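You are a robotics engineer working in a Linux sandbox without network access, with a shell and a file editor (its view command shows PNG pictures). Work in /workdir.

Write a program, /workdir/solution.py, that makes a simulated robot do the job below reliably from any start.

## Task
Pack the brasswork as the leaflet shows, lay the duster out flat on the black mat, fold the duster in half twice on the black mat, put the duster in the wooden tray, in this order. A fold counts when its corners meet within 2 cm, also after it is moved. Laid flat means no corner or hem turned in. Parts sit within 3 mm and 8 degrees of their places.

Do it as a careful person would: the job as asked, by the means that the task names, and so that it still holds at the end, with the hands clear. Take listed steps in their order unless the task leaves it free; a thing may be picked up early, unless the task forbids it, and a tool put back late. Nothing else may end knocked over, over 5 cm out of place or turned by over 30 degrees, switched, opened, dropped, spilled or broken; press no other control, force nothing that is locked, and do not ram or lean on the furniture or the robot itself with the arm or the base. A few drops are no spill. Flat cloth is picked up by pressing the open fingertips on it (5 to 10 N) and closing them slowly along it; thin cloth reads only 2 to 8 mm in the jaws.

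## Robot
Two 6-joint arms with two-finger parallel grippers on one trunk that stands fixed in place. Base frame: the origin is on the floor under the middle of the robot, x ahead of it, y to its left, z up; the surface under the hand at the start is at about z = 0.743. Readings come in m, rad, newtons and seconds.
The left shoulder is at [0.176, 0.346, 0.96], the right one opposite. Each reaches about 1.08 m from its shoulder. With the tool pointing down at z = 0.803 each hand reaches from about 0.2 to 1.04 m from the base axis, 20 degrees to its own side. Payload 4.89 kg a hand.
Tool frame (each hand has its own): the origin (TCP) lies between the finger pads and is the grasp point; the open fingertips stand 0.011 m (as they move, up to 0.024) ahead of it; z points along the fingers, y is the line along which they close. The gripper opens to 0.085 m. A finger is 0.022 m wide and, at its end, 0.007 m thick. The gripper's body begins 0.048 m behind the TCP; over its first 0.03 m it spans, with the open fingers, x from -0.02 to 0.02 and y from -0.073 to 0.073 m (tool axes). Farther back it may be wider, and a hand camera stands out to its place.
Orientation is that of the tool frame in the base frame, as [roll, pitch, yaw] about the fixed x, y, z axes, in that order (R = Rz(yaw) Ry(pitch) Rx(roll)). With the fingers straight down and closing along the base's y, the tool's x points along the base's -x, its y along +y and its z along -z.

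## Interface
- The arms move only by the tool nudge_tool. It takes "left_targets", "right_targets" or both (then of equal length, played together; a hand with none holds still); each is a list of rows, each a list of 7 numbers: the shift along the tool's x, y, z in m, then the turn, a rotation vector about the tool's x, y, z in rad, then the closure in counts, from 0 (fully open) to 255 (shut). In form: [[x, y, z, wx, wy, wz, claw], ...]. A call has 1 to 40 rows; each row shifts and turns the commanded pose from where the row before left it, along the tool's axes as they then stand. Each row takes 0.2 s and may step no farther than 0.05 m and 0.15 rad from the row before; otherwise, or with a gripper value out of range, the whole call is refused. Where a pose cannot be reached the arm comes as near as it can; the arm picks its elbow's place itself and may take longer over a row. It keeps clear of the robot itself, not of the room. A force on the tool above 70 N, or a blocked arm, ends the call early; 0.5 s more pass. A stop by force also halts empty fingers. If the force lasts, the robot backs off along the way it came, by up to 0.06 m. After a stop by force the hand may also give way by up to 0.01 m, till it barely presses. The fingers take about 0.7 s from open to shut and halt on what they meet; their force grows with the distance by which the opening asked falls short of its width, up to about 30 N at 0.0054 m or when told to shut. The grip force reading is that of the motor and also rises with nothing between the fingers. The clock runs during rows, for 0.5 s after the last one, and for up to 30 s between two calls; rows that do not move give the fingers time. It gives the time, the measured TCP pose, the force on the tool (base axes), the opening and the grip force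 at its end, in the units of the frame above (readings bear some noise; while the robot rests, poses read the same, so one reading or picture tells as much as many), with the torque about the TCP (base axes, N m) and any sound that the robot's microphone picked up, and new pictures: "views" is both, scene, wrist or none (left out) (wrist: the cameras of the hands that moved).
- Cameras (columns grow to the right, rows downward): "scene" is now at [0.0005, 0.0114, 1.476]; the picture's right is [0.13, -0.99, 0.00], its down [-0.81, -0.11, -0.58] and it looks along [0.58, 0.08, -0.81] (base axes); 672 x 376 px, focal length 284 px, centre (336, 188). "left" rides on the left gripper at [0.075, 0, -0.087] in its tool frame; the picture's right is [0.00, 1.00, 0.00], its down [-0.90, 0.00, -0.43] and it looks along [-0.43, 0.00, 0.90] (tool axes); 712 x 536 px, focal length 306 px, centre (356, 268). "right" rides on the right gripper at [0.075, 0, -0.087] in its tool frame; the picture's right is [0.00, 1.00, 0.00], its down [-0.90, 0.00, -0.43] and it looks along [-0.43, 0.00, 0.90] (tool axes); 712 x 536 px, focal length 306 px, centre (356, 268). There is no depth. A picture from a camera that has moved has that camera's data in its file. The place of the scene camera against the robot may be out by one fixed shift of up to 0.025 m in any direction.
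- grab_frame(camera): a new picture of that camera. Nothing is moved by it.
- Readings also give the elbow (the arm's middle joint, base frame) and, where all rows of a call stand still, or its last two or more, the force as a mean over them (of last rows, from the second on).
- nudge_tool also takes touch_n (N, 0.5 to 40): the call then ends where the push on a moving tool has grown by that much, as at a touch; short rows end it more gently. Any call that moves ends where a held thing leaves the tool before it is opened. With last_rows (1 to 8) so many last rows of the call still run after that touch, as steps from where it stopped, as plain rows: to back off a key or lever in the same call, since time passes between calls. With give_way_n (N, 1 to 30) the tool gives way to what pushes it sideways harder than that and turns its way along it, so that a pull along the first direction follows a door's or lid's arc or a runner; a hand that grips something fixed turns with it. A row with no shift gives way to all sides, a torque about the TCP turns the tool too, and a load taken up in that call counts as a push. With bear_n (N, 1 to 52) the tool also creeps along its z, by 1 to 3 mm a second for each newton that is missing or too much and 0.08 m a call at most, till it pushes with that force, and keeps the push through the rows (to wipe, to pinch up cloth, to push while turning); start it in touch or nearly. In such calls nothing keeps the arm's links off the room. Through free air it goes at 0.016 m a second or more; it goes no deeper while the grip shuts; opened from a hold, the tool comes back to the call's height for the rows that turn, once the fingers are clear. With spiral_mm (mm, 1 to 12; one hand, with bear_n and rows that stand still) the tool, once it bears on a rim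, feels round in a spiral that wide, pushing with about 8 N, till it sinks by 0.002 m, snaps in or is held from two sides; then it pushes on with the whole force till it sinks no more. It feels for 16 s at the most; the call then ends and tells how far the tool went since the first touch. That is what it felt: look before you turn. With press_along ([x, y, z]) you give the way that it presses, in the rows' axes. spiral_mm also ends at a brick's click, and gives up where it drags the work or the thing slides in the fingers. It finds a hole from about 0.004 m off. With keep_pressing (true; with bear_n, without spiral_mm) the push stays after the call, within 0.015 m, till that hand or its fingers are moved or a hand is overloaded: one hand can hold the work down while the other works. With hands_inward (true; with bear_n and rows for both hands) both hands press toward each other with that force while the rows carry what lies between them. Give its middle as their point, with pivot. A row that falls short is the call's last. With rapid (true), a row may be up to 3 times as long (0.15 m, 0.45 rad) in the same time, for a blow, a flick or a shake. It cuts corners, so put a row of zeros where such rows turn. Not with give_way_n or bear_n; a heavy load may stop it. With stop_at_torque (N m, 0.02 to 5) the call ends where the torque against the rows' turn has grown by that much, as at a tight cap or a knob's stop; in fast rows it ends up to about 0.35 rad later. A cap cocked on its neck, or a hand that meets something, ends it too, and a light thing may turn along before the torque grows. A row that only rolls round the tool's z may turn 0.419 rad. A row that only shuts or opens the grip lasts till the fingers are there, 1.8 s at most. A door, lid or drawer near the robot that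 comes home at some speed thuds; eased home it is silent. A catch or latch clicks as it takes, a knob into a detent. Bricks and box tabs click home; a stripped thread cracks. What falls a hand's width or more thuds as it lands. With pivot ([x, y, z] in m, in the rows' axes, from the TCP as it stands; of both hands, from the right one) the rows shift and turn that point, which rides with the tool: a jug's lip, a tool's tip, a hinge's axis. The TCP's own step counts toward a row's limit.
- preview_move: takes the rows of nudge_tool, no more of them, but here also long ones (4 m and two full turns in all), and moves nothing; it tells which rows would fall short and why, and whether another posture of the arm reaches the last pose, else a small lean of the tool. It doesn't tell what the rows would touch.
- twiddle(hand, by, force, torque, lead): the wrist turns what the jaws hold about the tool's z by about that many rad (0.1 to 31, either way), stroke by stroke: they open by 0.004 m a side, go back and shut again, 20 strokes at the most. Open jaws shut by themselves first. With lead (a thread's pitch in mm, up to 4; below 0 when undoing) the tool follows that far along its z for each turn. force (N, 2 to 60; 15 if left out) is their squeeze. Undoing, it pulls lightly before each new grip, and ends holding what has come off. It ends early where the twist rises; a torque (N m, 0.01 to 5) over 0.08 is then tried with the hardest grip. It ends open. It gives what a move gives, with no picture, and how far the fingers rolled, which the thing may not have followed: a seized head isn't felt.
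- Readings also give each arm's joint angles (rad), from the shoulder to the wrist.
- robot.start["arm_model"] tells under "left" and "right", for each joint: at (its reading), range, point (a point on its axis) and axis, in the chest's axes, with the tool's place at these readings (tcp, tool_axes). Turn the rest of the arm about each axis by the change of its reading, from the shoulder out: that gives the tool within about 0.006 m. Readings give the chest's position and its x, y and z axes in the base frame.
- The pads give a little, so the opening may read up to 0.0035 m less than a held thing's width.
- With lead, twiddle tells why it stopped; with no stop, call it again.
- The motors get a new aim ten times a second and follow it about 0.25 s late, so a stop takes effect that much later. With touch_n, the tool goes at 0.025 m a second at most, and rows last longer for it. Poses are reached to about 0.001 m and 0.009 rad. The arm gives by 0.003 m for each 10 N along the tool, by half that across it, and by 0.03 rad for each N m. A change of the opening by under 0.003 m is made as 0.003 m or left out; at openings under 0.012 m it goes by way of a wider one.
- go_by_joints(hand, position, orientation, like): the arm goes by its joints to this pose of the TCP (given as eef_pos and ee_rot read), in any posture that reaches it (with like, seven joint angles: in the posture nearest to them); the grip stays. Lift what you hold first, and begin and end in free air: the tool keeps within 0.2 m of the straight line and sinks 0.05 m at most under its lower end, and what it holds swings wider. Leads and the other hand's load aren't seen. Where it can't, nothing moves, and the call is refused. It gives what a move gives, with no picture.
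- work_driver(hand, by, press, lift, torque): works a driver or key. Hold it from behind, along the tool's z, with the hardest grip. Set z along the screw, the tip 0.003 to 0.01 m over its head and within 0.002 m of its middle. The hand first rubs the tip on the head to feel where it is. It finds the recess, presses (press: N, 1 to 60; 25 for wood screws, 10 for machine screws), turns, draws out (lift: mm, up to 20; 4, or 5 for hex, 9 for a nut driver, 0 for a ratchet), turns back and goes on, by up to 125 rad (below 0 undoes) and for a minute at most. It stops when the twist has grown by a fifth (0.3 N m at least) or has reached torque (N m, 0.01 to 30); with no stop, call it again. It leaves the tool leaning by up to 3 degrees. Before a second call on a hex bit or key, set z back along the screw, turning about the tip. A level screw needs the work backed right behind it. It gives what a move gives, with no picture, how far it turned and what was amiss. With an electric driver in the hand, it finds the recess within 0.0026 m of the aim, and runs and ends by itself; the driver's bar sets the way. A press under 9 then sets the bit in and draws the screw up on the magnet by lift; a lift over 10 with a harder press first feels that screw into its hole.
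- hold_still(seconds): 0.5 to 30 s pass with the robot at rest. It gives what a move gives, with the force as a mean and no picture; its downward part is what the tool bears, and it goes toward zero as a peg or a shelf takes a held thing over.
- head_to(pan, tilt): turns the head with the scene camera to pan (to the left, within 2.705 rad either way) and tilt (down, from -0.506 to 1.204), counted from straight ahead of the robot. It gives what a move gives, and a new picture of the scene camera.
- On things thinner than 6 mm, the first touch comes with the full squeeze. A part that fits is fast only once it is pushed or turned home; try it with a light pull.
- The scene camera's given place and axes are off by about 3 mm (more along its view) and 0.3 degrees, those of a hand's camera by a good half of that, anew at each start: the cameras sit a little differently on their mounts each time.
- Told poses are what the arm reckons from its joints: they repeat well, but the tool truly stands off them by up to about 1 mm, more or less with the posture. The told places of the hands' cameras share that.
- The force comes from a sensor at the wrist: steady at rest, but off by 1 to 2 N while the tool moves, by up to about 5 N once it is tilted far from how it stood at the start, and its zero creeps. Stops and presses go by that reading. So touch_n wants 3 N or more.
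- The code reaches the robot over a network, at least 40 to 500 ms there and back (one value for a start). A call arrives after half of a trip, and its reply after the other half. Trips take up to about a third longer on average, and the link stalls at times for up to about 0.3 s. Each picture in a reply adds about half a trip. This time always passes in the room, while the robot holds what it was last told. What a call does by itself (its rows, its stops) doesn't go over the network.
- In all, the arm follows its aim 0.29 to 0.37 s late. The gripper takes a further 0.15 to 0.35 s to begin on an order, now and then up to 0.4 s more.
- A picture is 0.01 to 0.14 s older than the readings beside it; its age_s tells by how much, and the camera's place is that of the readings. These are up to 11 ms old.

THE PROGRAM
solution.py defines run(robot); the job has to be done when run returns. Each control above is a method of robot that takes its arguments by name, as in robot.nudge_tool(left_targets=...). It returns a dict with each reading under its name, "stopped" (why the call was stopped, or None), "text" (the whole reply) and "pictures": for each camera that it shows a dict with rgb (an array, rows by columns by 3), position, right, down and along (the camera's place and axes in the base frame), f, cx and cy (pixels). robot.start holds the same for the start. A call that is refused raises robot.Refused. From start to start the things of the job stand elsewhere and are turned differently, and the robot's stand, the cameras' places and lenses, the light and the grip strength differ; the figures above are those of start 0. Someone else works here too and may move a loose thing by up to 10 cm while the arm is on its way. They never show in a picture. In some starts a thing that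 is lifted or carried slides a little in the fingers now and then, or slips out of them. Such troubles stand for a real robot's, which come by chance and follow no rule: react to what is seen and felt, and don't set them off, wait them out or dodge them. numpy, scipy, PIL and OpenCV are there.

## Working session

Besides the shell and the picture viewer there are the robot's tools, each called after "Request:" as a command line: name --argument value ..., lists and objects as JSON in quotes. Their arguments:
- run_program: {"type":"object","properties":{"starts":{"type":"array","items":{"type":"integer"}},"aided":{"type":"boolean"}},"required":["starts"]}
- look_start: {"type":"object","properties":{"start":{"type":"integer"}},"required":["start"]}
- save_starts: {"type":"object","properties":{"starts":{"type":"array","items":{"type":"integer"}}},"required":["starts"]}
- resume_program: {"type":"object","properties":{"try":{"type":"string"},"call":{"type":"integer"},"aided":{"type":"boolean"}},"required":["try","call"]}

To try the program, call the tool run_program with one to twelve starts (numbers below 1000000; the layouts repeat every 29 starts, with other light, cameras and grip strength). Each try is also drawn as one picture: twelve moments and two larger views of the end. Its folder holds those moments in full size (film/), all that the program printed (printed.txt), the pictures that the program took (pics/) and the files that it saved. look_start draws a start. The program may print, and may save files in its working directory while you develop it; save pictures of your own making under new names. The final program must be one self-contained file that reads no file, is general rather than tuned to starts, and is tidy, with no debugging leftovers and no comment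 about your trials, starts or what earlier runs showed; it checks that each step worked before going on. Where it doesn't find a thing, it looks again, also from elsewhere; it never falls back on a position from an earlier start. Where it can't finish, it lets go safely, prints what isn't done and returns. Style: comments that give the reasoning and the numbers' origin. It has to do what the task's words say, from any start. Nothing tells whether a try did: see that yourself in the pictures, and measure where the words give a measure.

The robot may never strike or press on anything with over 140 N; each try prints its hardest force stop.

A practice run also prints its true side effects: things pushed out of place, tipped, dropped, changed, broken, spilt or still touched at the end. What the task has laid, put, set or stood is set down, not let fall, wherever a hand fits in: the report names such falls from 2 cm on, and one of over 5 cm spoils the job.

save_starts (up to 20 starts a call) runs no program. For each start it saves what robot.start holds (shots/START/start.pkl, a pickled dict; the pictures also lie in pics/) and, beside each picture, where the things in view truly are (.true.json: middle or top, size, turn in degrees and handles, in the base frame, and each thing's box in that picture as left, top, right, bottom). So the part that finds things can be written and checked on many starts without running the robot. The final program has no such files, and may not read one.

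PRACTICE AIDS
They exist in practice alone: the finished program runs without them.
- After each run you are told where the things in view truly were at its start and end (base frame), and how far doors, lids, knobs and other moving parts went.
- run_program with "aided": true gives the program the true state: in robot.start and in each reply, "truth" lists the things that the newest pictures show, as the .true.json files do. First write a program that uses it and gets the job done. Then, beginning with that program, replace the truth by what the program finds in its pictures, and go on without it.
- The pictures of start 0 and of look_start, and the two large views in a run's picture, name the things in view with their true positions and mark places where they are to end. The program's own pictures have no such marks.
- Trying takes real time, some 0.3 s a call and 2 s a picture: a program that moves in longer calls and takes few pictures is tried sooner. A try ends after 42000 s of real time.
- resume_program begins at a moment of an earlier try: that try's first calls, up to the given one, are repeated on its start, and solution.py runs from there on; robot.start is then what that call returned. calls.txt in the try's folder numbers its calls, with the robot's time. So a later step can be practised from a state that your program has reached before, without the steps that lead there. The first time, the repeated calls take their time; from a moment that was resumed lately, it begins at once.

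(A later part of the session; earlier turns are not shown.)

```bash
cd /workdir; sed -n 250,300p src/f_duster.py; cat src/e_outline.py; python dev/mc.py
```

```text
    @staticmethod
    def short_corner(outline):
        """The corner that is out of square with the other three, and the way to its proper place."""
        corners, ideal = outline.corners, DIAGONALS * SIDE / 2
        places = []
        for k in range(4):
            rest = np.arange(4) != k
            a, b = ideal[rest] - ideal[rest].mean(0), corners[rest] - corners[rest].mean(0)
            angle = np.arctan2((a[:, 0] * b[:, 1] - a[:, 1] * b[:, 0]).sum(), (a * b).sum())
            place = corners[rest].mean(0) + turned(ideal[k] - ideal[rest].mean(0), angle)
            places.append((np.linalg.norm(turned(a, angle) - b), k, place - corners[k]))
        return min(places, key=lambda place: place[0])[1:]

    @staticmethod
    def flat(outline):
        """A hem or corner turned in, or a pleat, shortens a side and takes from the area."""
        sides = np.linalg.norm(outline.corners - np.roll(outline.corners, 1, 0), axis=1)
        return sides.min() > SIDE - 0.012 and outline.area > 0.965 * SIDE ** 2

    def smooth(self, outline, inward):
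        """Pulls out a pleat by the ends of the short side. Where two sides are short, a corner is turned
        in: one that lies on top comes out when drawn outward, one that lies under when drawn inward."""
        lengths = np.array([np.linalg.norm(np.subtract(*outline.corners[edge])) for edge in EDGES])
        spots = outline.corners - 0.025 * np.array([unit(corner - outline.centre) for corner in outline.corners])
        if np.sort(lengths)[1] > SIDE - 0.014:
            left, right = spots[EDGES[lengths.argmin()]]
            way = unit(left - right) * (SIDE + 0.004 - lengths.min()) / 2
            self.slide({LEFT: [left, left + way], RIGHT: [right, right - way]}, step=0.005)
        else:
            index, missing = self.short_corner(outline)
            track = [spots[index], spots[index] + missing * (-1.5 if inward else 1)]
            self.slide({LEFT if index in (NEAR_LEFT, FAR_LEFT) else RIGHT: track}, step=0.01)

    def lay_flat(self, xy):
        # To the right of the mat's middle, the duster and the hands keep away from the leaflet.
        goal = self.mat.foot[:2] + [-0.006, -0.04]
        repairs = 0
        for _ in range(12):
            outline = self.see(xy, 0.25)
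            xy = outline.centre
            # Beyond the far edge a finger has to find room on the mat.
            room = -beyond(self.mat, MAT_HALF, outline.corners[[FAR_LEFT, FAR_RIGHT]]).max()
            if beyond(self.mat, MAT_HALF, outline.points).max() > 0.003 or abs(goal - xy)[1] > 0.03 or room < 0.011:
                xy = self.tow(outline, *self.next_leg(outline, goal))
            elif self.flat(outline):
                return outline
            else:
                self.smooth(outline, inward=repairs == 1)
                repairs += 1
        raise Trouble("the duster would not lie flat on the mat")


# ------------------------------------------------------------------------- seeing the duster

SIDE = 0.38          # of the open duster
CLOTH_Z = MAT_Z + 0.002
NEAR_LEFT, NEAR_RIGHT, FAR_RIGHT, FAR_LEFT = range(4)
DIAGONALS = np.array([[-1, 1], [-1, -1], [1, -1], [1, 1]])


class Outline:
    """The largest patch of yellow in a picture, as it lies on the bench."""

    def __init__(self, view):
        self.view = view
        self.chart = Chart(view.point([view.centre[0], FINGER_ROW / 2], CLOTH_Z), 0.6, 0.0015)
        red, green, blue = np.moveaxis(view.rgb.astype(np.float32), -1, 0)
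        yellow = (np.minimum(red, green) - blue) * (cv2.dilate(view.yellow, np.ones((3, 3))) > 0.5)
        plan = view.sample(cv2.GaussianBlur(yellow, (0, 0), 0.7), self.chart.points(CLOTH_Z))
        # A blurred edge lies where the colour is half as strong as within.
        level = 0.5 * np.median(plan[plan > 40]) if (plan > 40).any() else np.inf
        mask = cv2.morphologyEx((plan > level).astype(np.uint8), cv2.MORPH_OPEN, np.ones((3, 3)))
        contours, _ = cv2.findContours(mask, cv2.RETR_EXTERNAL, cv2.CHAIN_APPROX_NONE)
        contour = max(contours, key=cv2.contourArea, default=np.zeros((1, 1, 2), np.int32))
        self.mask = cv2.drawContours(np.zeros_like(mask), [contour], -1, 1, -1)
        self.area = self.mask.sum() * self.chart.cell ** 2
        self.points = self.chart.place(contour[:, 0, ::-1])
        self.whole = view.shows(np.c_[self.points, np.full(len(self.points), CLOTH_Z)])
        rough = wrap(np.radians(cv2.minAreaRect(self.points.astype(np.float32))[2]), np.pi / 2)
        self.corners = np.array([self.corner(unit(way)) for way in turned(DIAGONALS, rough)])
        self.centre = self.corners.mean(0)
        near_left, near_right, far_right, far_left = self.corners
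        across = near_left + far_left - near_right - far_right
        self.yaw = bearing(far_left + far_right - near_left - near_right + [across[1], -across[0]])

    def corner(self, way):
        """The outline's tip in this direction; blur has rounded about 2 mm off it."""
        reach = self.points @ way
        tip = self.points[reach > reach.max() - 0.002].mean(0)
        return tip + way * (reach.max() + 0.002 - tip @ way)

    def edge(self, through, way):
        """Where the line through this point, going this way, last leaves the duster."""
        offset = self.points - through
        aside = np.abs(offset @ [-way[1], way[0]])
        return through + way * (offset @ way)[aside <= max(aside.min(), 0.004)].max()

    def depth(self, points):
        """How far inside the outline these points lie."""
        contour = self.points.astype(np.float32)
        return np.array([cv2.pointPolygonTest(contour, (float(x), float(y)), True) for x, y in points])


def layer_corners(view, near, outward, z):
    """In a close picture of a stack of corners: the tip of the top layer, and the tip of the whole stack.
    Each layer's edge throws a thin shadow. Seen from a hub inside the stack, the top layer's edge is the
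    innermost unbroken dark line; it is traced over a fan of rays by dynamic programming."""
    light = cv2.GaussianBlur(np.log(view.rgb[..., :2].mean(2, dtype=np.float32) + 8), (0, 0), 0.7)
    shadow = cv2.morphologyEx(light, cv2.MORPH_BLACKHAT, cv2.getStructuringElement(cv2.MORPH_ELLIPSE, (7, 7)))
    rays = toward(bearing(outward) + np.linspace(-0.5, 0.5, 81)).T
    fan = near - 0.1 * outward + rays[:, None] * np.arange(0.035, 0.14, 0.0005)[:, None]
    points = np.dstack([fan, np.full(fan.shape[:2], z)])
    bare = (view.sample(view.yellow, points) < 0.5) | (view.sample(view.light, points) < -0.6)
    lines = np.maximum(ramp(cv2.blur(view.sample(shadow, points), (1, 3)), 0.025, 0.07), bare)
    gains = lines - 1.5 * np.maximum.accumulate(np.pad(lines, ((0, 0), (5, 0)))[:, :-5], axis=1)
    jumps = 0.02 * np.subtract.outer(*[np.arange(fan.shape[1])] * 2) ** 2
    total, sources = gains[0], []
    for gain in gains[1:]:
        sources.append((total - jumps).argmax(1))
        total = gain + (total - jumps).max(1)
    path = [total.argmax()]
    for source in sources[::-1]:
        path.insert(0, source[path[0]])
    edges = (fan[np.arange(len(rays)), steps] for steps in (path, len(bare.T) - 1 - (~bare)[:, ::-1].argmax(1)))
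    return [edge[(edge @ outward).argmax()] for edge in edges]
19 41
pre [[-4.9  6.1  1.3]
 [ 3.  -1.6  3.8]] [[3.5 1.9 0.5]
 [2.5 2.2 1.6]]
rel [[  0.    0.    0. ]
 [  6.4 -12.4  12.9]
 [  1.7  -1.8   6.2]
 [  5.1  -2.5   2. ]] [[0.  0.  0. ]
 [5.6 3.9 2.3]
 [2.7 3.7 2.5]
 [2.9 1.7 0. ]]
creep [[  0.    0.    0. ]
 [ -1.3 -10.4  -0.6]
 [  0.3  -3.8   0. ]
 [  0.1  -4.1  -0.1]] [[0.  0.  0. ]
 [5.  5.8 3.3]
 [3.8 4.9 2.5]
 [2.4 4.2 2.2]] [ 0.  10.5  4.   1.6]
D rel 8.105263157894736 3.2589106485079413 regress creep of D on D [-0.2  3.2] 5.864826744449935
c1 [-0.14, 0.15, 0.15, -12.98] 5.632200515928177
c2 [-0.28, 0.25, 0.1, -6.21] 4.258041053003858
c3 [-0.12, -0.06, 0.13, -4.64] 4.024582719943116
c2-c1 [-0.13, 0.1, -0.05, 6.77] 3.808324836208876
c1x [-0.11, 0.17, -0.24, 0.36] 4.7682628980039965
c2x [0.05, -0.13, -0.12, 0.75] 3.4960415146136716
c2-c1 x [0.16, -0.3, 0.12, 0.39] 3.4285229572511207
c2-c1 x: pre vs rel [[ -4.  -3.   0.  -2.  -7.  -3.  -6.  -3.  -8.  -6.  -6.  -7.  -7. -15.  -8.  -5.  -2.   0.  -1.]
 [ -1.  -1.   4.  -4.  -8.  -6.  -7.  -4.  -5.  -9.  -3. -10.  -6. -15.  -9.  -2.  -2.   0.  -1.]]
y [[ 2.  7.  5.  7.  8.  8.  8.  3.  7.  6.  3.  6.  5. 10.  6.  5.  8.  6.  6.]
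 [12. 14. 20. 15.  8.  6. 10.  9. 13.  6. 10.  8. 10.  8. 11. 12. 14.  8.  7.]]
```

```bash
cd /workdir; cat dev/cl.py dev/e10.py dev/e9.py dev/res.py dev/it.py; cat dev/harness.py
```

```text
LAYOUTS = np.array([[0.629, -0.112, 0.891, -0.583], [0.682, -0.125, 1.02, -0.545], [0.67, -0.223, 0.964, -0.677], [0.705, -0.227, 1.088, -0.612], [0.533, -0.141, 0.921, -0.507], [0.63, -0.171, 1.027, -0.516], [0.542, -0.159, 0.946, -0.509], [0.678, -0.157, 1.016, -0.578], [0.607, -0.258, 1.045, -0.565], [0.501, -0.133, 0.878, -0.511], [0.63, -0.224, 1.047, -0.571], [0.739, -0.169, 0.979, -0.643], [0.609, -0.121, 0.961, -0.526], [0.689, -0.176, 1.036, -0.591], [0.556, -0.121, 0.971, -0.464], [0.579, -0.204, 1.041, -0.461], [0.702, -0.192, 0.934, -0.681], [0.598, -0.153, 1.027, -0.467], [0.634, -0.157, 0.967, -0.575], [0.676, -0.209, 1.114, -0.53], [0.643, -0.254, 1.057, -0.587], [0.565, -0.169, 0.906, -0.585], [0.652, -0.131, 1.044, -0.505], [0.718, -0.172, 1.054, -0.584], [0.725, -0.16, 1.064, -0.581], [0.596, -0.236, 1.001, -0.585], [0.481, -0.262, 0.965, -0.47], [0.637, -0.159, 1.074, -0.469], [0.708, -0.167, 0.923, -0.641]])

def layout():
    C = np.array(true('duster')[0]['own_corners'])
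    return int(np.linalg.norm(LAYOUTS - np.r_[C[0, :2], C[2, :2]], axis=1).argmin())
def corners(tag=''):
    d = true('duster')
    if d:
        C = np.array(d[0]['own_corners']); D = np.linalg.norm(C[:, None] - C[None], axis=2) * 1000
        s = ' '.join(str(np.round(c * 1000).astype(int).tolist()) for c in C) + ' top %s open %s' % (d[0]['top_z'], d[0]['lies_open'])
        if d[0]['lies_open'] < 0.7: s += ' MISS 03:%.0f 12:%.0f' % (D[0, 3], D[1, 2])
        if d[0]['lies_open'] < 0.4: s += ' 01:%.0f 23:%.0f max %.0f' % (D[0, 1], D[2, 3], D.max())
        print('DUSTER', tag, s.replace(', ', ',')); return C
SHOT = [0]
_look = Arms.look
def look(self, hand):
    v = _look(self, hand)
    if SHOT[0] >= 0 and getattr(self, 'save', False):
        SHOT[0] += 1; pickle.dump(dict(pic=dict(rgb=v.rgb, position=v.eye, right=v.axes[0], down=v.axes[1], along=v.axes[2], f=v.focal, cx=v.centre[0], cy=v.centre[1]), truth=TRUTH['now']), open('v%02d.pkl' % SHOT[0], 'wb'))
    return v
Arms.look = look
_see = Duster.see
def see(self, *a, **k):
    o = _see(self, *a, **k)
    print('SEE v%02d' % SHOT[0], ' '.join(str(np.round(c * 1000).astype(int).tolist()) for c in o.corners).replace(', ', ','), 'area %.3f yaw %.2f' % (o.area / SIDE ** 2, o.yaw)); corners(); return o
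Duster.see = see
_slide = Duster.slide
def slide(self, tracks, *a, **k):
    print('SLIDE', {h[0]: (np.round(t[0], 3).tolist(), np.round(t[-1], 3).tolist()) for h, t in tracks.items()}, a, k)
    r = _slide(self, tracks, *a, **k); print('SLID', r, {h[0]: np.round(self.arms.rotation(h).apply([0, 0, -1]), 2).tolist() for h in tracks}); return r
Duster.slide = slide
_send = Arms.send
def send(self, rows, **o):
    r = _send(self, rows, **o)
    return r
Arms.send = send
watch(Duster, 'locate', 'take', 'fold', 'stow')
def peek(self, holds, tag):
    for h in holds: self.arms.look(h.hand)
    corners(tag + ' v%02d' % SHOT[0])
Duster.peek = peek

def note(self, hold, tag):
    if getattr(self, 'notes', False):
        self.arms.look(hold.hand); corners('note %s %s v%02d' % (hold.hand[0], tag.replace(' ', ''), SHOT[0]))
Duster.note = note

_corners = Duster.corners
def _c(self, near, outward, layers):
    r = _corners(self, near, outward, layers); print('TIPS', layers, 'near', np.round(near * 1000), 'top', np.round(r[0] * 1000), 'stack', np.round(r[1] * 1000))
    corners('close %s v%02d' % ({2: 'one' if outward[1] < 0 else 'c3', 4: 'mat', 5: 'tray'}[layers], SHOT[0])); return r
Duster.corners = _c
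def mark(name, text):
    f = getattr(Duster, name)
    def g(self, *a):
        print(text); self.arms.save = True; self.notes = text in ('FOLD1', 'FOLD2'); return f(self, *a)
    setattr(Duster, name, g)
mark('fold_in_half', 'FLAT'); mark('fold_in_quarters', 'FOLD1'); mark('put_in_tray', 'FOLD2')

Packer.pack = lambda self, mat: None
Packer.inspect = lambda self, e: None
def note(self, hold, tag):
    if getattr(self, 'notes', False) and tag in NOTES:
        self.arms.look(hold.hand); corners('note %s %s v%02d' % (hold.hand[0], tag.replace(' ', ''), SHOT[0]))
Duster.note = note; Duster.peek = lambda *a: None
NOTES = ('released', 'stroke')
_iron = Duster.iron
def _i(self, *a):
    print('IRON'); _iron(self, *a); print('IRONED', {h[0]: np.round(self.arms.rotation(h).apply([0, 0, -1]), 2).tolist() for h in (LEFT, RIGHT)})
Duster.iron = _i
_run = run
@logged
def run(robot):
    n = layout()
    A = PLAN.get(n, 0)
    P.update(VA[A], tray=True)
    print('layout', n, 'A', A)
    _run(robot)
    print('DONE')
VA = [dict(),
      dict(pin=(0.06, 0.13), strokes=[((0.07, 0.09), (0.08, 0.008)), ((0.03, 0.10), (0.02, 0.008))]),
      dict(pin=(0.13, 0.11), strokes=[((0.085, 0.10), (0.07, 0.008)), ((0.035, 0.12), (0.022, 0.008))])]
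PLAN = {0: 0, 3: 0, 14: 0, 17: 0, 5: 1, 11: 1, 19: 1, 26: 1, 15: 2, 16: 2, 21: 2, 28: 2}

_corners = Duster.corners
def _c(self, near, outward, layers):
    r = _corners(self, near, outward, layers); print('TIPS', layers, 'near', np.round(near * 1000), 'top', np.round(r[0] * 1000), 'stack', np.round(r[1] * 1000))
    corners('close %s v%02d' % ({2: 'one' if outward[1] < 0 else 'c3', 4: 'mat', 5: 'tray'}[layers], SHOT[0])); return r
Duster.corners = _c
def mark(name, text):
    f = getattr(Duster, name)
    def g(self, *a):
        print(text); self.arms.save = True; self.notes = text in ('FOLD1', 'FOLD2'); return f(self, *a)
    setattr(Duster, name, g)
mark('fold_in_half', 'FLAT'); mark('fold_in_quarters', 'FOLD1'); mark('put_in_tray', 'FOLD2')
_pack = Packer.pack
def _p(self, mat):
    _pack(self, mat); print('PACKED'); self.arms.save = True
Packer.pack = _p
def note(self, hold, tag):
    if getattr(self, 'notes', False) and tag in NOTES:
        self.arms.look(hold.hand); corners('note %s %s v%02d' % (hold.hand[0], tag.replace(' ', ''), SHOT[0]))
Duster.note = note; Duster.peek = lambda *a: None
NOTES = ('released', 'stroke', 'lifted')
_run = run
@logged
def run(robot):
    n = layout()
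    A, B, D = PLAN.get(n, (0, 0, 0))
    P.update(VA[A]); P.update(VB[B])
    print('layout', n, 'A', A, 'B', B)
    if D: fixture(n, D)
    _run(robot)
    print('DONE')
VA = [dict(), dict(sweep=True, release=(0.035, 0.035))]
VB = [dict(), dict(stroke=5)]
PLAN = {1: (0, 0, 1), 2: (0, 1, 0), 4: (1, 0, 0), 6: (0, 0, 0), 7: (0, 1, 1), 8: (1, 1, 0), 10: (0, 0, 0), 12: (0, 1, 0), 13: (1, 0, 1), 23: (0, 0, 0), 9: (0, 1, 1), 24: (1, 1, 0)}
import sys,re,numpy as np
g=lambda l:np.array([eval(x) for x in re.findall(r'\[[-\d,]+\]',l)])
f=lambda v:'('+','.join('%d'%x for x in v)+')'
def mx(C,d=3):
    D=np.linalg.norm((C[:,None]-C[None])[...,:d],axis=2); i,j=np.unravel_index(D.argmax(),D.shape); return '%4.1f[%d%d]'%(D.max(),i,j)
for D in sys.argv[1:]:
    L=open(D+'/log.txt').read().split('\n')
    def last(before):
        i=L.index(before) if before in L else len(L)
        return g([l for l in L[:i] if l.startswith('DUSTER')][-1])
    if 'FOLD2' not in L: print(D,'incomplete'); continue
    h,q,t=last('FOLD1'),last('FOLD2'),last('END')
    print(D[9:],L[0][7:].ljust(12),'F1 %4.1f %4.1f'%(np.linalg.norm(h[0]-h[3]),np.linalg.norm(h[1]-h[2])),'| F2',mx(q),mx(q,2),''.join(f(q[k]-q[0]) for k in (1,2,3)).ljust(34),'| tray',mx(t),mx(t,2),''.join(f(t[k]-t[0]) for k in (1,2,3)).ljust(34),'d',''.join(f((t[k]-t[0]-q[k]+q[0])[:2]) for k in (1,2,3)))
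import sys,re,numpy as np
g=lambda l:np.array([eval(x) for x in re.findall(r'\[[-\d,]+\]',l)])
f=lambda v:'('+','.join('%d'%x for x in v)+')'
def mx(C): return np.linalg.norm(C[:,None]-C[None],axis=2).max()
for D in sys.argv[1:]:
    L=open(D+'/log.txt').read().split('\n'); print(D[9:],L[0])
    if 'FOLD1' not in L: continue
    i=L.index('FOLD1'); B=g([l for l in L[:i] if l.startswith('DUSTER')][-1]); out=['c2-c1'+f(B[2]-B[1])]
    for l in L[i+1:]:
        if l.startswith('FOLD2'): out.append('\n    TRAY')
        if l.startswith('DUSTER ') and l.split()[1][0]!='[':
            C=g(l); w=l.split(); tag=w[3][:3] if w[1]=='note' else 'C'
            out.append(tag+''.join(f((C[k]-C[0])[:3 if k==1 else 2]) for k in (1,2,3))+('=%.0f'%mx(C) if tag in 'C rel' else ''))
        if l.startswith('SLIDE'): out.append('drag')
        if l.startswith('IRONED'): out.append(re.sub(r"[' ]|, 0\.\d+\]",'',l[7:]))
        if l.startswith(('TAKE F','FOLD F','STOW F')) or 'limit' in l: out.append('!'+(l[:10] if 'limit' not in l else re.search(r'#\d+',l).group(0)+re.search(r'at \d+ N',l).group(0)))
    print('   ',' '.join(out))

# ---- development harness (not part of the final program)
import sys, traceback, pickle, functools
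np.set_printoptions(suppress=True, precision=4, linewidth=220)
TRUTH = {'now': None}
class Spy:
    def __init__(s, robot):
        s._r = robot; s.start = robot.start; s.Refused = robot.Refused; s.n = 0; TRUTH['now'] = robot.start.get('truth')
    def __getattr__(s, name):
        f = getattr(s._r, name)
        def call(**kw):
            r = f(**kw); s.n += 1
            if r.get('truth') is not None: TRUTH['now'] = r['truth']
            o = {k: v for k, v in kw.items() if not k.endswith('_targets')}
            line = '  #%d %s %s' % (s.n, name, o or '')
            for h in ('left', 'right'):
                if h + '_targets' in kw and h + '_eef_pos' in r:
                    line += ' %s[%d] %s F%s gap %.4f' % (h[0].upper(), len(kw[h + '_targets']), np.array(r[h + '_eef_pos']), r[h + '_contact_force'], r[h + '_finger_gap'])
            if 'time' in r: line += ' t=%.1f' % r['time']
            if r.get('stopped'): line += ' STOP: ' + r['stopped'][:110]
            tx = r.get('text', '')
            if name == 'preview_move': line += ' PREVIEW ' + repr({k: v for k, v in r.items() if k not in ('truth',)})[:0] + r['text'][:150]; tx = ''
            for key in ('short', 'sound', 'heard', 'spiral', 'felt', 'thud'):
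                for ln in tx.split('\n'):
                    if key in ln and 'STOP' not in line: line += ' NOTE: ' + ln[:200]; break
            print(line)
            return r
        return call
def true(name): return [t for t in (TRUTH['now'] or []) if t['name'] == name]
def fmt(v):
    if isinstance(v, Thing):
        s = '%s %s yaw %.3f m %.2f' % (v.kind.name, v.foot, v.yaw, v.match)
        up = v.rotation.apply(UP)
        if abs(up[2]) < 0.9999: s += ' up %s' % up
        T = [dict(t, centre=t.get('centre', t.get('top'))) for t in true(v.kind.name)]
        if T and v.foot[2] > 0.5:
            t = min(T, key=lambda t: np.linalg.norm(np.array(t['centre']) - v.middle))
            s += ' (err mm %s tilt %s yaw %s)' % (np.round((v.middle + (v.rotation.apply([0.0015, 0, 0]) if v.kind is LAMP else 0) - t['centre']) * 1000, 1), t.get('tilt'), t.get('yaw'))
        return s
    if isinstance(v, Grasp): return 'Grasp %s yaw %.2f pitch %.2f skew %.1f merit %.4f' % (v.position, v.yaw, v.pitch, v.skew, v.merit)
    if isinstance(v, (list, tuple)): return '[' + '; '.join(fmt(x) for x in v) + ']'
    if isinstance(v, np.ndarray) and v.size > 30: return '<%s>' % (v.shape,)
    if isinstance(v, float): return '%.4f' % v
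    return repr(v)[:300] if not isinstance(v, np.ndarray) else str(v).replace('\n', '')
def watch(owner, *names, after=None):
    for name in names:
        f = getattr(owner, name) if owner is not None else globals()[name]
        def wrapper(*a, _f=f, _n=name, **k):
            r = _f(*a, **k); print(_n.upper(), fmt(r), after(*a) if after else ''); return r
        if owner is None: globals()[name] = wrapper
        else: setattr(owner, name, wrapper)
def logged(main):
    def run(robot):
        old = sys.stdout; sys.stdout = open('log.txt', 'w', buffering=1)
        try: main(Spy(robot))
        except Exception: traceback.print_exc(file=sys.stdout); print('CRASH', sys.exc_info()[1], file=old)
        finally:
            if robot.start.get('truth') is not None: robot.head_to(pan=2.6, tilt=-0.4)  # shortens the report
            sys.stdout.close(); sys.stdout = old
    return run
def trues():
    return ' '.join('%s%s/%s/%s' % (t['name'].split()[-1][0], np.round(np.array(t['centre']) * 1000).astype(int).tolist(), t['tilt'], t['yaw']) for t in TRUTH['now'] or [] if t['name'] in (LAMP.name, VALVE.name, CUP.name, WHISTLE.name)).replace(', ', ',')
watch(None, 'find_block', 'find_parts')
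watch(Packer, 'approach', 'take', 'insert', 'set_aside')
watch(Packer, 'calibrate', after=lambda s: (s.arms.camera_error[LEFT], fmt(s.block)))
watch(Packer, 'inspect', after=lambda s, i: (s.filled, fmt(s.block)[15:], trues()))
```

```bash
cd /workdir; ls runs | sed 's/_start.*//' | sort | uniq -c | tr '\n' ' '; echo; python dev/res.py runs/019* runs/02[5678]_start* 2>&1 | cut -c1-230
```

```text
      1 002       1 004       1 005       1 006       2 007       8 008       1 009      12 010       3 011       4 012       1 013      12 014       1 015      12 016      12 017      12 018      12 019      12 020      12 021       1 022      12 023      12 024      12 025      12 026      12 027      12 028 
start0 0 {'iron': 0} F1 28.7 12.3 | F2 20.2[13] 14.6[13] (-2,-10,17)(7,-3,10)(12,-6,3)      | tray 24.9[13] 22.8[13] (-2,-22,7)(5,-7,1)(12,-4,-3)       d (0,-12)(-2,-4)(0,2)
start11 11 {'iron': 20, 'aside': 0.014} F1 30.2  8.3 | F2 26.1[13] 20.6[13] (0,11,17)(3,15,6)(19,3,1)          | tray 24.8[13] 20.6[23] (1,-1,18)(4,12,10)(20,-1,2)        d (1,-12)(1,-3)(1,-4)
start15 15 {'way': (0.4, 0.9), 'far': 0.08, 'iron': 7, 'force': 10} F1 23.3 16.5 | F2 18.6[01] 10.3[23] (-3,-9,16)(-4,-3,9)(5,-8,3)        | tray 28.9[01] 24.1[01] (2,-24,16)(0,-9,10)(5,-13,4)       d (5,-15)(4,-6)(0,-5)
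start18 18 {'way': (0.7, 0.7), 'far': 0.07, 'iron': 7, 'aside': 0.014, 'force': 20} F1 12.0 11.4 | F2 26.2[23] 25.9[23] (8,-2,13)(5,14,7)(-7,-9,3)         | tray 26.6[23] 25.1[12] (13,-15,14)(1,7,11)(-6,-17,2)      d (5,-13)(-4,-7
start19 19 {'iron': 7, 'tab': (0.033, 0.04, 0.065)} F1 18.9 19.3 | F2 28.9[01] 15.7[12] (8,-12,25)(1,2,9)(0,-10,2)         | tray 22.2[01] 21.1[01] (2,-21,7)(-1,-2,0)(-3,-14,-10)     d (-6,-9)(-2,-4)(-3,-4)
start20 20 {'way': (0.4, 0.9), 'far': 0.08, 'iron': 7, 'aside': 0.02, 'tab': (0.037, 0.052, 0.075)} F1 18.4 11.4 | F2 18.5[02] 17.5[12] (-2,-5,15)(14,2,12)(10,-1,2)       | tray 25.0[01] 20.0[01] (-1,-20,15)(14,-7,14)(8,-5,3)     
start22 22 {'iron': 7, 'aside': 0.014, 'tab': (0.042, 0.052, 0.065)} F1 19.0 10.8 | F2 33.2[01] 28.5[01] (9,-27,17)(16,-3,12)(12,-6,2)      | tray 36.5[01] 32.8[01] (7,-32,16)(14,-7,13)(11,-11,2)     d (-2,-5)(-2,-4)(-1,-5)
runs/019_start23 incomplete
runs/019_start26 incomplete
start3 3 {'iron': 7} F1 17.7 13.9 | F2 19.3[01] 13.6[02] (5,-11,15)(11,-8,6)(11,-5,3)       | tray 27.4[01] 23.6[13] (3,-22,16)(10,-7,6)(17,-3,4)       d (-2,-11)(-1,1)(6,2)
start5 5 {'way': (0.7, 0.7), 'far': 0.07, 'iron': 7, 'force': 20, 'tab': (0.033, 0.04, 0.05)} F1 16.2 12.2 | F2 23.7[01] 16.5[01] (16,-4,17)(12,2,7)(7,-5,2)         | tray 26.7[01] 21.4[01] (17,-13,16)(11,-2,10)(6,-4,4)      d (1,
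start9 9 {'iron': 7, 'aside': 0.014} F1 27.4 11.7 | F2 32.5[23] 31.8[23] (3,-4,19)(19,19,9)(6,-10,2)        | tray 31.4[23] 30.4[23] (0,-13,20)(15,12,11)(6,-17,3)      d (-3,-9)(-4,-7)(0,-7)
runs/025_start116 incomplete
start117 1 V 1 S 0    F1 12.4  3.0 | F2 206.5[01] 206.1[01] (115,-171,14)(3,-12,7)(2,-12,2)    | tray 261.5[13] 260.7[13] (94,-191,-7)(82,62,-27)(64,68,-27) d (-21,-20)(79,74)(62,80)
runs/025_start118 incomplete
start120 4 V 0 S 1    F1  8.8  4.4 | F2 30.1[23] 30.1[23] (10,4,5)(0,17,0)(2,-13,2)          | tray 30.5[23] 30.5[23] (-3,-5,4)(-2,14,1)(10,-14,1)       d (-13,-9)(-2,-3)(8,-1)
start121 5 V 1 S 1    F1  7.5  6.3 | F2 11.7[01]  8.9[13] (8,-3,8)(4,0,3)(0,-7,1)            | tray 14.8[02] 11.2[12] (6,-3,11)(1,7,13)(-1,5,2)          d (-2,0)(-3,7)(-1,12)
start124 8 V 2 S 1    F1  5.1  4.5 | F2 26.2[01] 20.8[01] (12,-17,16)(5,1,2)(2,-5,2)         | tray 214.8[03] 214.8[03] (75,-14,7)(166,105,0)(182,114,-2)  d (63,3)(161,104)(180,119)
start126 10 V 0 S 2   F1 11.0  1.7 | F2 17.0[01] 13.3[23] (7,-4,15)(3,8,4)(6,-5,2)           | tray 193.7[13] 193.4[13] (-115,-31,9)(15,112,0)(13,114,-2)  d (-122,-27)(12,104)(7,119)
start127 11 V 1 S 2   F1  6.8  2.2 | F2 10.3[23]  9.8[23] (-4,0,7)(-3,3,5)(1,-6,2)           | tray 64.1[01] 64.1[01] (-63,12,1)(-57,26,0)(-43,24,0)     d (-59,12)(-54,23)(-44,30)
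start128 12 V 2 S 2   F1  3.6  6.4 | F2 24.5[01] 20.6[12] (11,-16,15)(3,3,3)(2,-3,2)         | tray 28.7[01] 24.2[03] (13,-20,16)(15,-1,16)(19,-15,1)    d (2,-4)(12,-4)(17,-12)
start129 13 V 0 S 3   F1  4.6  7.3 | F2 16.6[01] 13.0[12] (7,-9,12)(7,4,3)(2,-4,2)           | tray 48.0[01] 46.5[01] (44,15,12)(31,29,0)(24,21,1)       d (37,24)(24,25)(22,25)
start130 14 V 1 S 3   F1  8.6  5.7 | F2 16.0[01] 11.7[01] (6,-10,11)(3,-1,3)(10,-2,2)        | tray 41.5[01] 41.0[01] (-2,-41,6)(1,-26,2)(23,-23,3)      d (-8,-31)(-2,-25)(13,-21)
start137 21 V 2 S 3   F1  7.9  3.0 | F2 31.3[01] 26.2[12] (13,-22,18)(10,4,4)(7,-6,2)        | tray 48.8[01] 48.1[01] (-35,-33,8)(-23,2,10)(-18,-12,8)   d (-48,-11)(-33,-2)(-25,-6)
start145 0 A 0 B 0    F1  6.2 16.4 | F2 22.0[01] 19.1[01] (19,2,11)(2,6,3)(9,-2,2)           | tray 22.6[01] 19.7[01] (18,-8,11)(0,-2,3)(6,-10,2)        d (-1,-10)(-2,-8)(-3,-8)
start148 3 A 1 B 0    F1  4.9 17.1 | F2 23.7[12] 19.1[12] (14,-1,16)(1,13,2)(7,1,2)          | tray 25.7[12] 21.6[12] (5,-8,17)(0,13,3)(6,0,2)           d (-9,-7)(-1,0)(-1,-1)
start150 5 A 0 B 1    F1  6.6 14.5 | F2 18.5[01] 16.6[01] (14,9,8)(1,4,3)(7,1,1)             | tray 13.6[01] 10.2[01] (2,-10,9)(-5,-3,4)(5,-1,2)         d (-12,-19)(-6,-7)(-2,-2)
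start154 9 A 1 B 1    F1  9.7 13.0 | F2 26.5[01] 21.0[12] (4,-18,19)(4,3,4)(8,-1,2)          | tray 34.9[01] 29.3[01] (4,-29,19)(4,-8,5)(8,-10,2)        d (0,-11)(0,-11)(0,-9)
start156 11 A 0 B 0   F1  5.7 10.7 | F2 20.6[23] 20.6[23] (-1,8,8)(-7,11,1)(9,-2,2)          | tray 21.9[23] 21.9[23] (-2,-4,9)(-4,8,2)(12,-7,2)         d (-1,-12)(3,-3)(3,-5)
start160 15 A 1 B 0   F1 11.0 14.4 | F2 32.0[01] 28.4[02] (21,12,21)(5,28,4)(5,0,2)          | tray 34.5[02] 34.4[02] (25,12,19)(15,31,2)(7,0,2)         d (4,0)(10,3)(2,0)
start164 19 A 0 B 1   F1  5.1 13.5 | F2 23.8[13] 23.0[13] (7,19,7)(-6,14,1)(7,-4,1)          | tray 23.7[23] 23.7[23] (6,9,8)(-7,10,1)(4,-11,1)          d (-1,-10)(-1,-4)(-3,-7)
start165 20 A 1 B 1   F1 13.2 15.6 | F2 21.7[12] 18.7[12] (4,-4,15)(-1,14,4)(14,3,2)         | tray 26.8[12] 22.2[12] (-7,-16,16)(-10,6,1)(8,-2,2)       d (-11,-12)(-9,-8)(-6,-5)
start167 22 A 0 B 0   F1  6.4 10.2 | F2 36.6[01] 34.5[01] (13,32,12)(-1,29,0)(0,1,2)         | tray 41.3[23] 41.2[23] (22,21,11)(11,34,0)(1,-6,2)        d (9,-11)(12,5)(1,-7)
Traceback (most recent call last):
  File "/workdir/dev/res.py", line 12, in <module>
    h,q,t=last('FOLD1'),last('FOLD2'),last('END')
          ~~~~^^^^^^^^^
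  File "/workdir/dev/res.py", line 10, in last
    return g([l for l in L[:i] if l.startswith('DUSTER')][-1])
             ~~~~~~~~~~~~~~~~~~~~~~~~~~~~~~~~~~~~~~~~~~~~^^^^
IndexError: list index out of range
```

```bash
cd /workdir; python dev/it.py runs/02[78]_start* 2>&1 | cut -c1-420
```

```text
start175 layout 1 A 0 B 0
    c2-c1(-4,2,1) lif(16,-284,83)(13,-286)(3,-2) rel(6,-10,16)(5,2)(4,-1)=20 str(20,-6,15)(6,3)(5,-1) str(20,7,12)(6,7)(5,0) str(13,25,10)(0,17)(3,3) C(12,23,10)(0,17)(3,4)=28 drag C(-2,11,10)(-3,14)(1,1)=15 
    TRAY lif(-1,2,7)(-3,11)(0,1) C(-1,0,10)(-1,12)(1,1)=14
start176 layout 2 A 0 B 1
    c2-c1(-3,7,1) lif(14,-285,89)(7,-280)(5,-3) rel(5,-15,15)(4,-1)(5,-2)=22 str(18,-10,12)(11,2)(6,-1) str(13,-3,11)(12,7)(7,0) str(12,17,9)(6,17)(6,3) C(11,17,9)(5,17)(6,4)=22 drag C(-5,9,8)(3,16)(5,3)=17 
    TRAY lif(-10,-6,4)(-3,11)(4,1) C(-13,-8,8)(-2,10)(4,0)=22
start178 layout 4 A 1 B 0
    c2-c1(-6,8,1) lif(14,-279,89)(9,-279)(4,0) rel(-2,7,7)(-5,11)(4,0)=14 str(9,10,8)(-3,12)(5,1) str(2,33,4)(-3,17)(4,1) str(6,27,0)(-3,19)(5,1) C(6,27,0)(-3,19)(5,1)=28 drag C(-5,13,3)(-10,6)(1,-5)=19 
    TRAY lif(-3,7,2)(-8,2)(5,-7) C(-1,10,4)(-9,6)(3,-6)=17
start180 layout 6 A 0 B 0
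    c2-c1(0,5,2) !#226at 70 N !TAKE False !FOLD False lif(15,-291,75)(7,-280)(2,-5) rel(-5,-15,9)(-1,5)(1,-5)=21 str(14,-8,7)(-1,5)(1,-5) str(3,14,8)(-4,10)(1,-5) str(5,17,5)(-5,12)(1,-5) C(5,17,5)(-4,11)(1,-5)=23 drag C(1,12,6)(-6,9)(1,-4)=16 
    TRAY lif(1,1,4)(-3,7)(3,-8) C(-3,-1,6)(-3,8)(3,-7)=16
start181 layout 7 A 0 B 1
    c2-c1(-2,7,2) lif(17,-283,86)(7,-283)(4,-3) rel(7,-15,12)(3,0)(4,-3)=20 str(16,-12,12)(8,3)(7,-1) str(5,-4,13)(4,9)(6,0) str(1,-8,11)(2,8)(7,-2) C(0,-7,11)(2,8)(7,-2)=17 drag C(4,8,11)(8,21)(10,8)=23 
    TRAY lif(6,-1,6)(9,16)(11,3) C(5,-4,9)(10,14)(11,1)=20
start182 layout 8 A 1 B 1
    c2-c1(-4,7,1) !#249at 70 N !TAKE False !FOLD False !#264at 81 N !TAKE False !FOLD False lif(15,-271,87)(18,-279)(7,2) rel(2,-11,15)(-1,8)(7,3)=20 str(13,-6,14)(2,8)(7,3) str(5,-4,15)(2,9)(7,3) str(8,10,7)(-4,20)(6,7) C(8,10,7)(-4,20)(6,7)=21 
    TRAY lif(8,3,5)(-5,14)(5,1) C(7,2,8)(-3,15)(5,1)=17
start183 layout 9 A 0 B 1
    c2-c1(-7,8,1) lif(15,-280,82)(3,-278)(11,-1) rel(6,-9,13)(-2,-1)(11,-1)=17 str(13,-7,12)(-2,-1)(11,-1) str(10,3,12)(-4,1)(11,-1) str(-1,-4,8)(-4,3)(11,-1) C(-2,-6,7)(-4,3)(11,-1)=16 drag C(2,7,8)(-3,9)(11,-1)=17 
    TRAY lif(0,-2,4)(-2,7)(12,-3) C(-3,-3,7)(-4,7)(11,-5)=19
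start184 layout 10 A 0 B 0
    c2-c1(-3,8,1) lif(10,-284,89)(5,-282)(7,-2) rel(7,-9,13)(1,-3)(7,-1)=17 str(20,-6,12)(6,-2)(8,-1) str(10,-3,11)(5,1)(8,0) str(19,8,12)(-3,0)(5,2) C(18,9,12)(-4,0)(5,2)=25 drag C(0,10,8)(-14,3)(0,3)=16 
    TRAY lif(5,-5,5)(-13,-9)(1,-6) C(-1,-5,7)(-14,-9)(1,-7)=17
start186 layout 12 A 0 B 1
    c2-c1(-6,8,1) lif(15,-289,90)(6,-284)(7,-2) rel(6,-15,13)(-1,-5)(7,-2)=21 str(12,-14,9)(-1,-4)(8,-1) str(14,0,7)(3,6)(9,5) str(28,11,9)(1,8)(9,5) C(26,9,8)(0,7)(9,5)=29 drag C(-4,3,5)(-17,3)(-3,2)=17 
    TRAY lif(-6,-12,4)(-16,-4)(-2,0) C(-9,-10,6)(-15,0)(-1,1)=15
start187 layout 13 A 1 B 0
    c2-c1(-6,9,2) lif(14,-282,88)(7,-283)(8,-3) rel(0,-5,10)(-5,-1)(7,-2)=12 str(9,-3,7)(-3,0)(7,-2) str(3,-2,9)(-3,1)(7,-2) str(-4,-8,9)(-5,4)(8,-3) C(-5,-8,8)(-5,4)(8,-3)=15 drag C(3,6,9)(3,17)(10,0)=18 
    TRAY lif(1,-6,5)(0,10)(9,-1) C(-1,-7,8)(1,10)(9,-1)=18
start197 layout 23 A 0 B 0
    c2-c1(-3,3,1) lif(13,-287,90)(10,-286)(6,-4) rel(6,-12,12)(2,-3)(7,-4)=18 str(13,-11,11)(2,-3)(7,-4) str(15,1,10)(2,-2)(7,-3) str(15,7,7)(-1,3)(7,-4) C(11,5,7)(-1,2)(7,-4)=14 drag C(0,5,7)(-4,3)(7,-4)=13 
    TRAY lif(-2,0,4)(-6,-1)(7,-3) C(-1,2,7)(-5,1)(8,-2)=13
start198 layout 24 A 1 B 1
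    c2-c1(-11,8,4) lif(11,-278,85)(0,-280)(5,-8) rel(7,-5,10)(-5,-7)(5,-8)=14 str(12,-7,10)(3,-6)(5,-7) str(11,6,13)(5,5)(5,-6) str(7,16,10)(3,8)(5,-3) C(7,16,10)(2,8)(5,-3)=21 drag C(-1,12,9)(-5,3)(5,-3)=18 
    TRAY lif(1,3,6)(-2,-5)(7,-10) C(0,1,10)(-1,-3)(7,-10)=15
start203 layout 0 A 0
    c2-c1(-8,7,2) rel(9,-13,13)(4,0)(2,-3)=20 str(6,21,13)(-1,13)(2,1) str(3,22,12)(-2,13)(2,2) {l:[-0.01,0.57,r:[0.25,-0.5} C(3,21,12)(-2,13)(2,2)=24 drag C(1,17,12)(-2,13)(2,2)=21 
    TRAY C(8,13,12)(2,10)(4,-3)=19 str(4,14,12)(0,9)(5,-3) {l:[-0.48,0.3,r:[0.51,0.23} C(3,14,12)(0,9)(4,-2)=19
start206 layout 3 A 0
    c2-c1(-6,6,1) rel(11,-11,11)(2,-5)(5,-1)=19 str(3,-6,10)(0,-1)(5,-1) str(26,-11,8)(1,1)(5,0) {l:[0.05,0.56,r:[-0.48,-0.3} C(26,-11,9)(1,1)(5,0)=30 str(26,-11,9)(1,1)(5,0) {l:[0.07,0.58,r:[-0.48,-0.3} C(26,-11,9)(1,1)(5,0)=30 drag C(-2,5,8)(-23,13)(-5,6)=26 
    TRAY C(-15,-20,8)(-20,2)(-1,-9)=26 str(-18,-15,7)(-16,1)(1,-10) {l:[-0.49,0.28,r:[0.54,0.14} C(-18,-15,7)(-17,2)(1,-9)=24
start208 layout 5 A 1
    c2-c1(-6,3,1) rel(4,-15,13)(1,-5)(6,-5)=20 str(6,-15,12)(0,-5)(6,-5) str(1,-9,8)(0,-4)(6,-5) {l:[-0.03,0.56,r:[-0.26,-0.5} C(0,-9,9)(0,-4)(6,-5)=13 str(0,-9,9)(0,-4)(6,-5) {l:[-0.01,0.59,r:[-0.44,-0.36} C(0,-9,9)(0,-4)(6,-5)=13 drag C(3,4,8)(2,5)(6,-5)=11 
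    TRAY C(0,-21,8)(1,-8)(2,-18)=22 str(0,-21,8)(1,-8)(2,-18) {l:[0.29,0.51,r:[-0.55,-0.18} C(0,-21,8)(1,-8)(2,-18)=22
start214 layout 11 A 1
    c2-c1(-7,6,0) rel(11,-12,12)(1,-4)(0,-1)=20 str(3,-14,10)(-2,-5)(0,-1) str(17,-1,8)(-1,3)(-1,-6) {l:[-0.21,0.53,r:[-0.28,-0.49} C(16,-1,8)(-1,3)(-1,-5)=18 str(16,-1,8)(-1,3)(-1,-5) {l:[0.05,0.58,r:[-0.45,-0.34} C(16,-1,8)(-1,3)(-1,-5)=18 drag C(-4,4,8)(-17,5)(-6,-5)=18 
    TRAY C(-1,2,8)(-11,12)(-2,0)=17 str(9,4,6)(-11,13)(-2,-1) {l:[-0.49,0.28,r:[0.53,0.19} C(8,4,6)(-11,13)(-2,-1)=21
start217 layout 14 A 0
    c2-c1(-7,5,2) rel(2,-12,14)(-4,-2)(4,-5)=19 str(1,-10,10)(-6,-2)(4,-5) str(-12,-10,8)(-10,2)(4,-6) {l:[0.22,0.52,r:[0.02,-0.56} C(-12,-11,8)(-10,2)(4,-6)=18 str(-18,-2,6)(-11,2)(4,-6) {l:[0.0,0.56,r:[-0.41,-0.38} C(-18,-4,4)(-11,2)(4,-6)=22 drag C(-9,6,7)(-2,11)(12,3)=22 
    TRAY !#184at 82 N !TAKE False !STOW False drag C(-12,-8,7)(-4,10)(9,0)=23 str(-18,-10,4)(-4,10)(10,0) {l:[-0.48,0.29,r:[0.49,0.28} C(-17,-10,4)(-4,10)(9,1)=28
start218 layout 15 A 2
    c2-c1(-15,10,1) rel(21,1,16)(6,9)(9,1)=26 !#134at 76 N str(35,22,11)(6,15)(9,1) str(61,39,10)(30,42)(29,21) {l:[-0.01,0.56,r:[0.2,-0.53} C(61,40,9)(29,42)(28,21)=73 str(63,36,3)(29,39)(30,24) {l:[-0.31,0.31,r:[0.31,-0.31} C(63,36,4)(29,39)(30,24)=73 drag C(29,49,4)(-7,36)(6,25)=57 drag C(20,48,5)(-8,37)(4,22)=52 
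    TRAY C(6,44,4)(-15,38)(1,19)=45 str(27,29,6)(-1,32)(11,13) {l:[-0.37,0.23,r:[0.39,0.18} C(27,29,5)(-1,32)(11,13)=40
start219 layout 16 A 2
    c2-c1(-8,6,1) rel(16,-15,14)(7,-4)(7,-3)=26 !#124at 83 N !#125at 76 N !#126at 78 N str(16,-15,14)(7,-4)(7,-3) !#129at 95 N str(16,-15,14)(7,-4)(7,-3) {l:[-0.31,0.37,r:[-0.36,-0.44} C(16,-15,14)(7,-4)(7,-3)=26 str(51,27,5)(30,32)(14,9) {l:[-0.36,0.24,r:[0.27,-0.34} C(50,27,5)(30,32)(14,9)=57 drag C(50,27,6)(30,32)(14,9)=57 drag C(49,26,8)(28,32)(13,8)=56 
    TRAY drag C(30,36,5)(14,32)(8,7)=47 str(30,9,0)(14,9)(11,2) {l:[-0.36,0.24,r:[0.41,0.14} C(31,9,0)(14,9)(11,2)=32
start220 layout 17 A 0
    c2-c1(-5,5,1) rel(2,-16,8)(0,-4)(3,-3)=18 str(0,20,7)(1,10)(3,0) str(-5,18,5)(-1,11)(4,0) {l:[-0.03,0.56,r:[0.22,-0.51} C(-4,17,6)(-1,11)(3,1)=18 drag C(-5,11,6)(-3,9)(3,0)=14 
    TRAY C(3,11,7)(0,14)(6,2)=14 str(4,13,6)(-2,12)(5,1) {l:[-0.5,0.26,r:[0.5,0.26} C(4,14,6)(-2,12)(5,1)=16
start222 layout 19 A 1
    c2-c1(-2,8,1) rel(3,-17,18)(1,-3)(9,-1)=25 str(0,-18,16)(0,-2)(9,-1) str(-5,-14,10)(-2,-3)(9,-1) {l:[0.03,0.57,r:[-0.45,-0.34} C(-5,-14,10)(-1,-3)(9,-1)=21 str(-5,-14,10)(-1,-3)(9,-1) {l:[0.05,0.58,r:[-0.45,-0.33} C(-5,-14,10)(-1,-3)(9,-1)=21 drag C(-4,1,9)(1,7)(9,0)=15 drag C(-2,8,9)(1,13)(9,0)=16 
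    TRAY C(-1,-5,8)(3,10)(9,-3)=16 str(10,4,7)(3,12)(10,-3) {l:[-0.32,0.46,r:[0.54,0.16} C(8,4,7)(3,12)(10,-3)=17
start224 layout 21 A 2
    c2-c1(0,6,2) rel(0,-12,11)(0,-4)(1,-5)=16 !#120at 79 N str(32,20,4)(8,12)(3,-2) str(85,31,0)(35,31)(11,9) {l:[0.08,0.56,r:[-0.04,-0.56} C(84,31,0)(35,31)(11,9)=90 str(98,37,0)(48,35)(23,20) {l:[0.12,0.55,r:[-0.04,-0.56} C(98,37,0)(47,35)(23,20)=105 drag C(101,60,0)(51,60)(21,30)=117 
    TRAY drag C(12,70,1)(0,58)(-4,16)=71 str(41,47,0)(27,43)(6,14) {l:[-0.35,0.25,r:[0.41,0.15} C(41,47,0)(28,43)(6,14)=62
start229 layout 26 A 1
    c2-c1(-7,-5,2) rel(11,-12,12)(5,10)(-6,-11)=24 str(10,-10,8)(4,10)(-6,-11) str(12,-2,7)(3,10)(-6,-11) {l:[0.26,0.5,r:[-0.37,-0.43} C(10,-2,7)(3,10)(-6,-11)=23 str(11,21,5)(1,13)(-7,-11) {l:[0.29,0.48,r:[-0.37,-0.42} C(11,21,5)(1,13)(-7,-11)=37 drag C(2,10,6)(1,13)(-6,-11)=25 
    TRAY C(-1,-3,6)(0,13)(-6,-16)=30 str(-2,-2,6)(-1,15)(-7,-16) {l:[-0.46,0.32,r:[0.51,0.23} C(-4,-4,6)(-1,15)(-7,-15)=31
start231 layout 28 A 2
    c2-c1(-1,6,2) rel(4,-13,13)(3,-6)(4,-2)=19 !#119at 77 N !#120at 75 N !#121at 79 N str(4,-13,13)(3,-6)(4,-2) !#124at 84 N str(4,-13,13)(3,-6)(4,-2) {l:[-0.22,0.53,r:[-0.18,-0.46} C(4,-13,13)(3,-6)(4,-2)=19 str(31,27,4)(13,22)(9,11) {l:[-0.38,0.21,r:[0.29,-0.33} C(32,30,4)(13,22)(9,11)=44 drag C(16,37,0)(9,21)(9,12)=40 drag C(15,35,0)(9,21)(9,12)=38 
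    TRAY C(10,36,0)(8,27)(4,4)=37 str(32,17,0)(21,18)(6,1) {l:[-0.36,0.24,r:[0.4,0.16} C(32,18,0)(21,19)(6,2)=37
```

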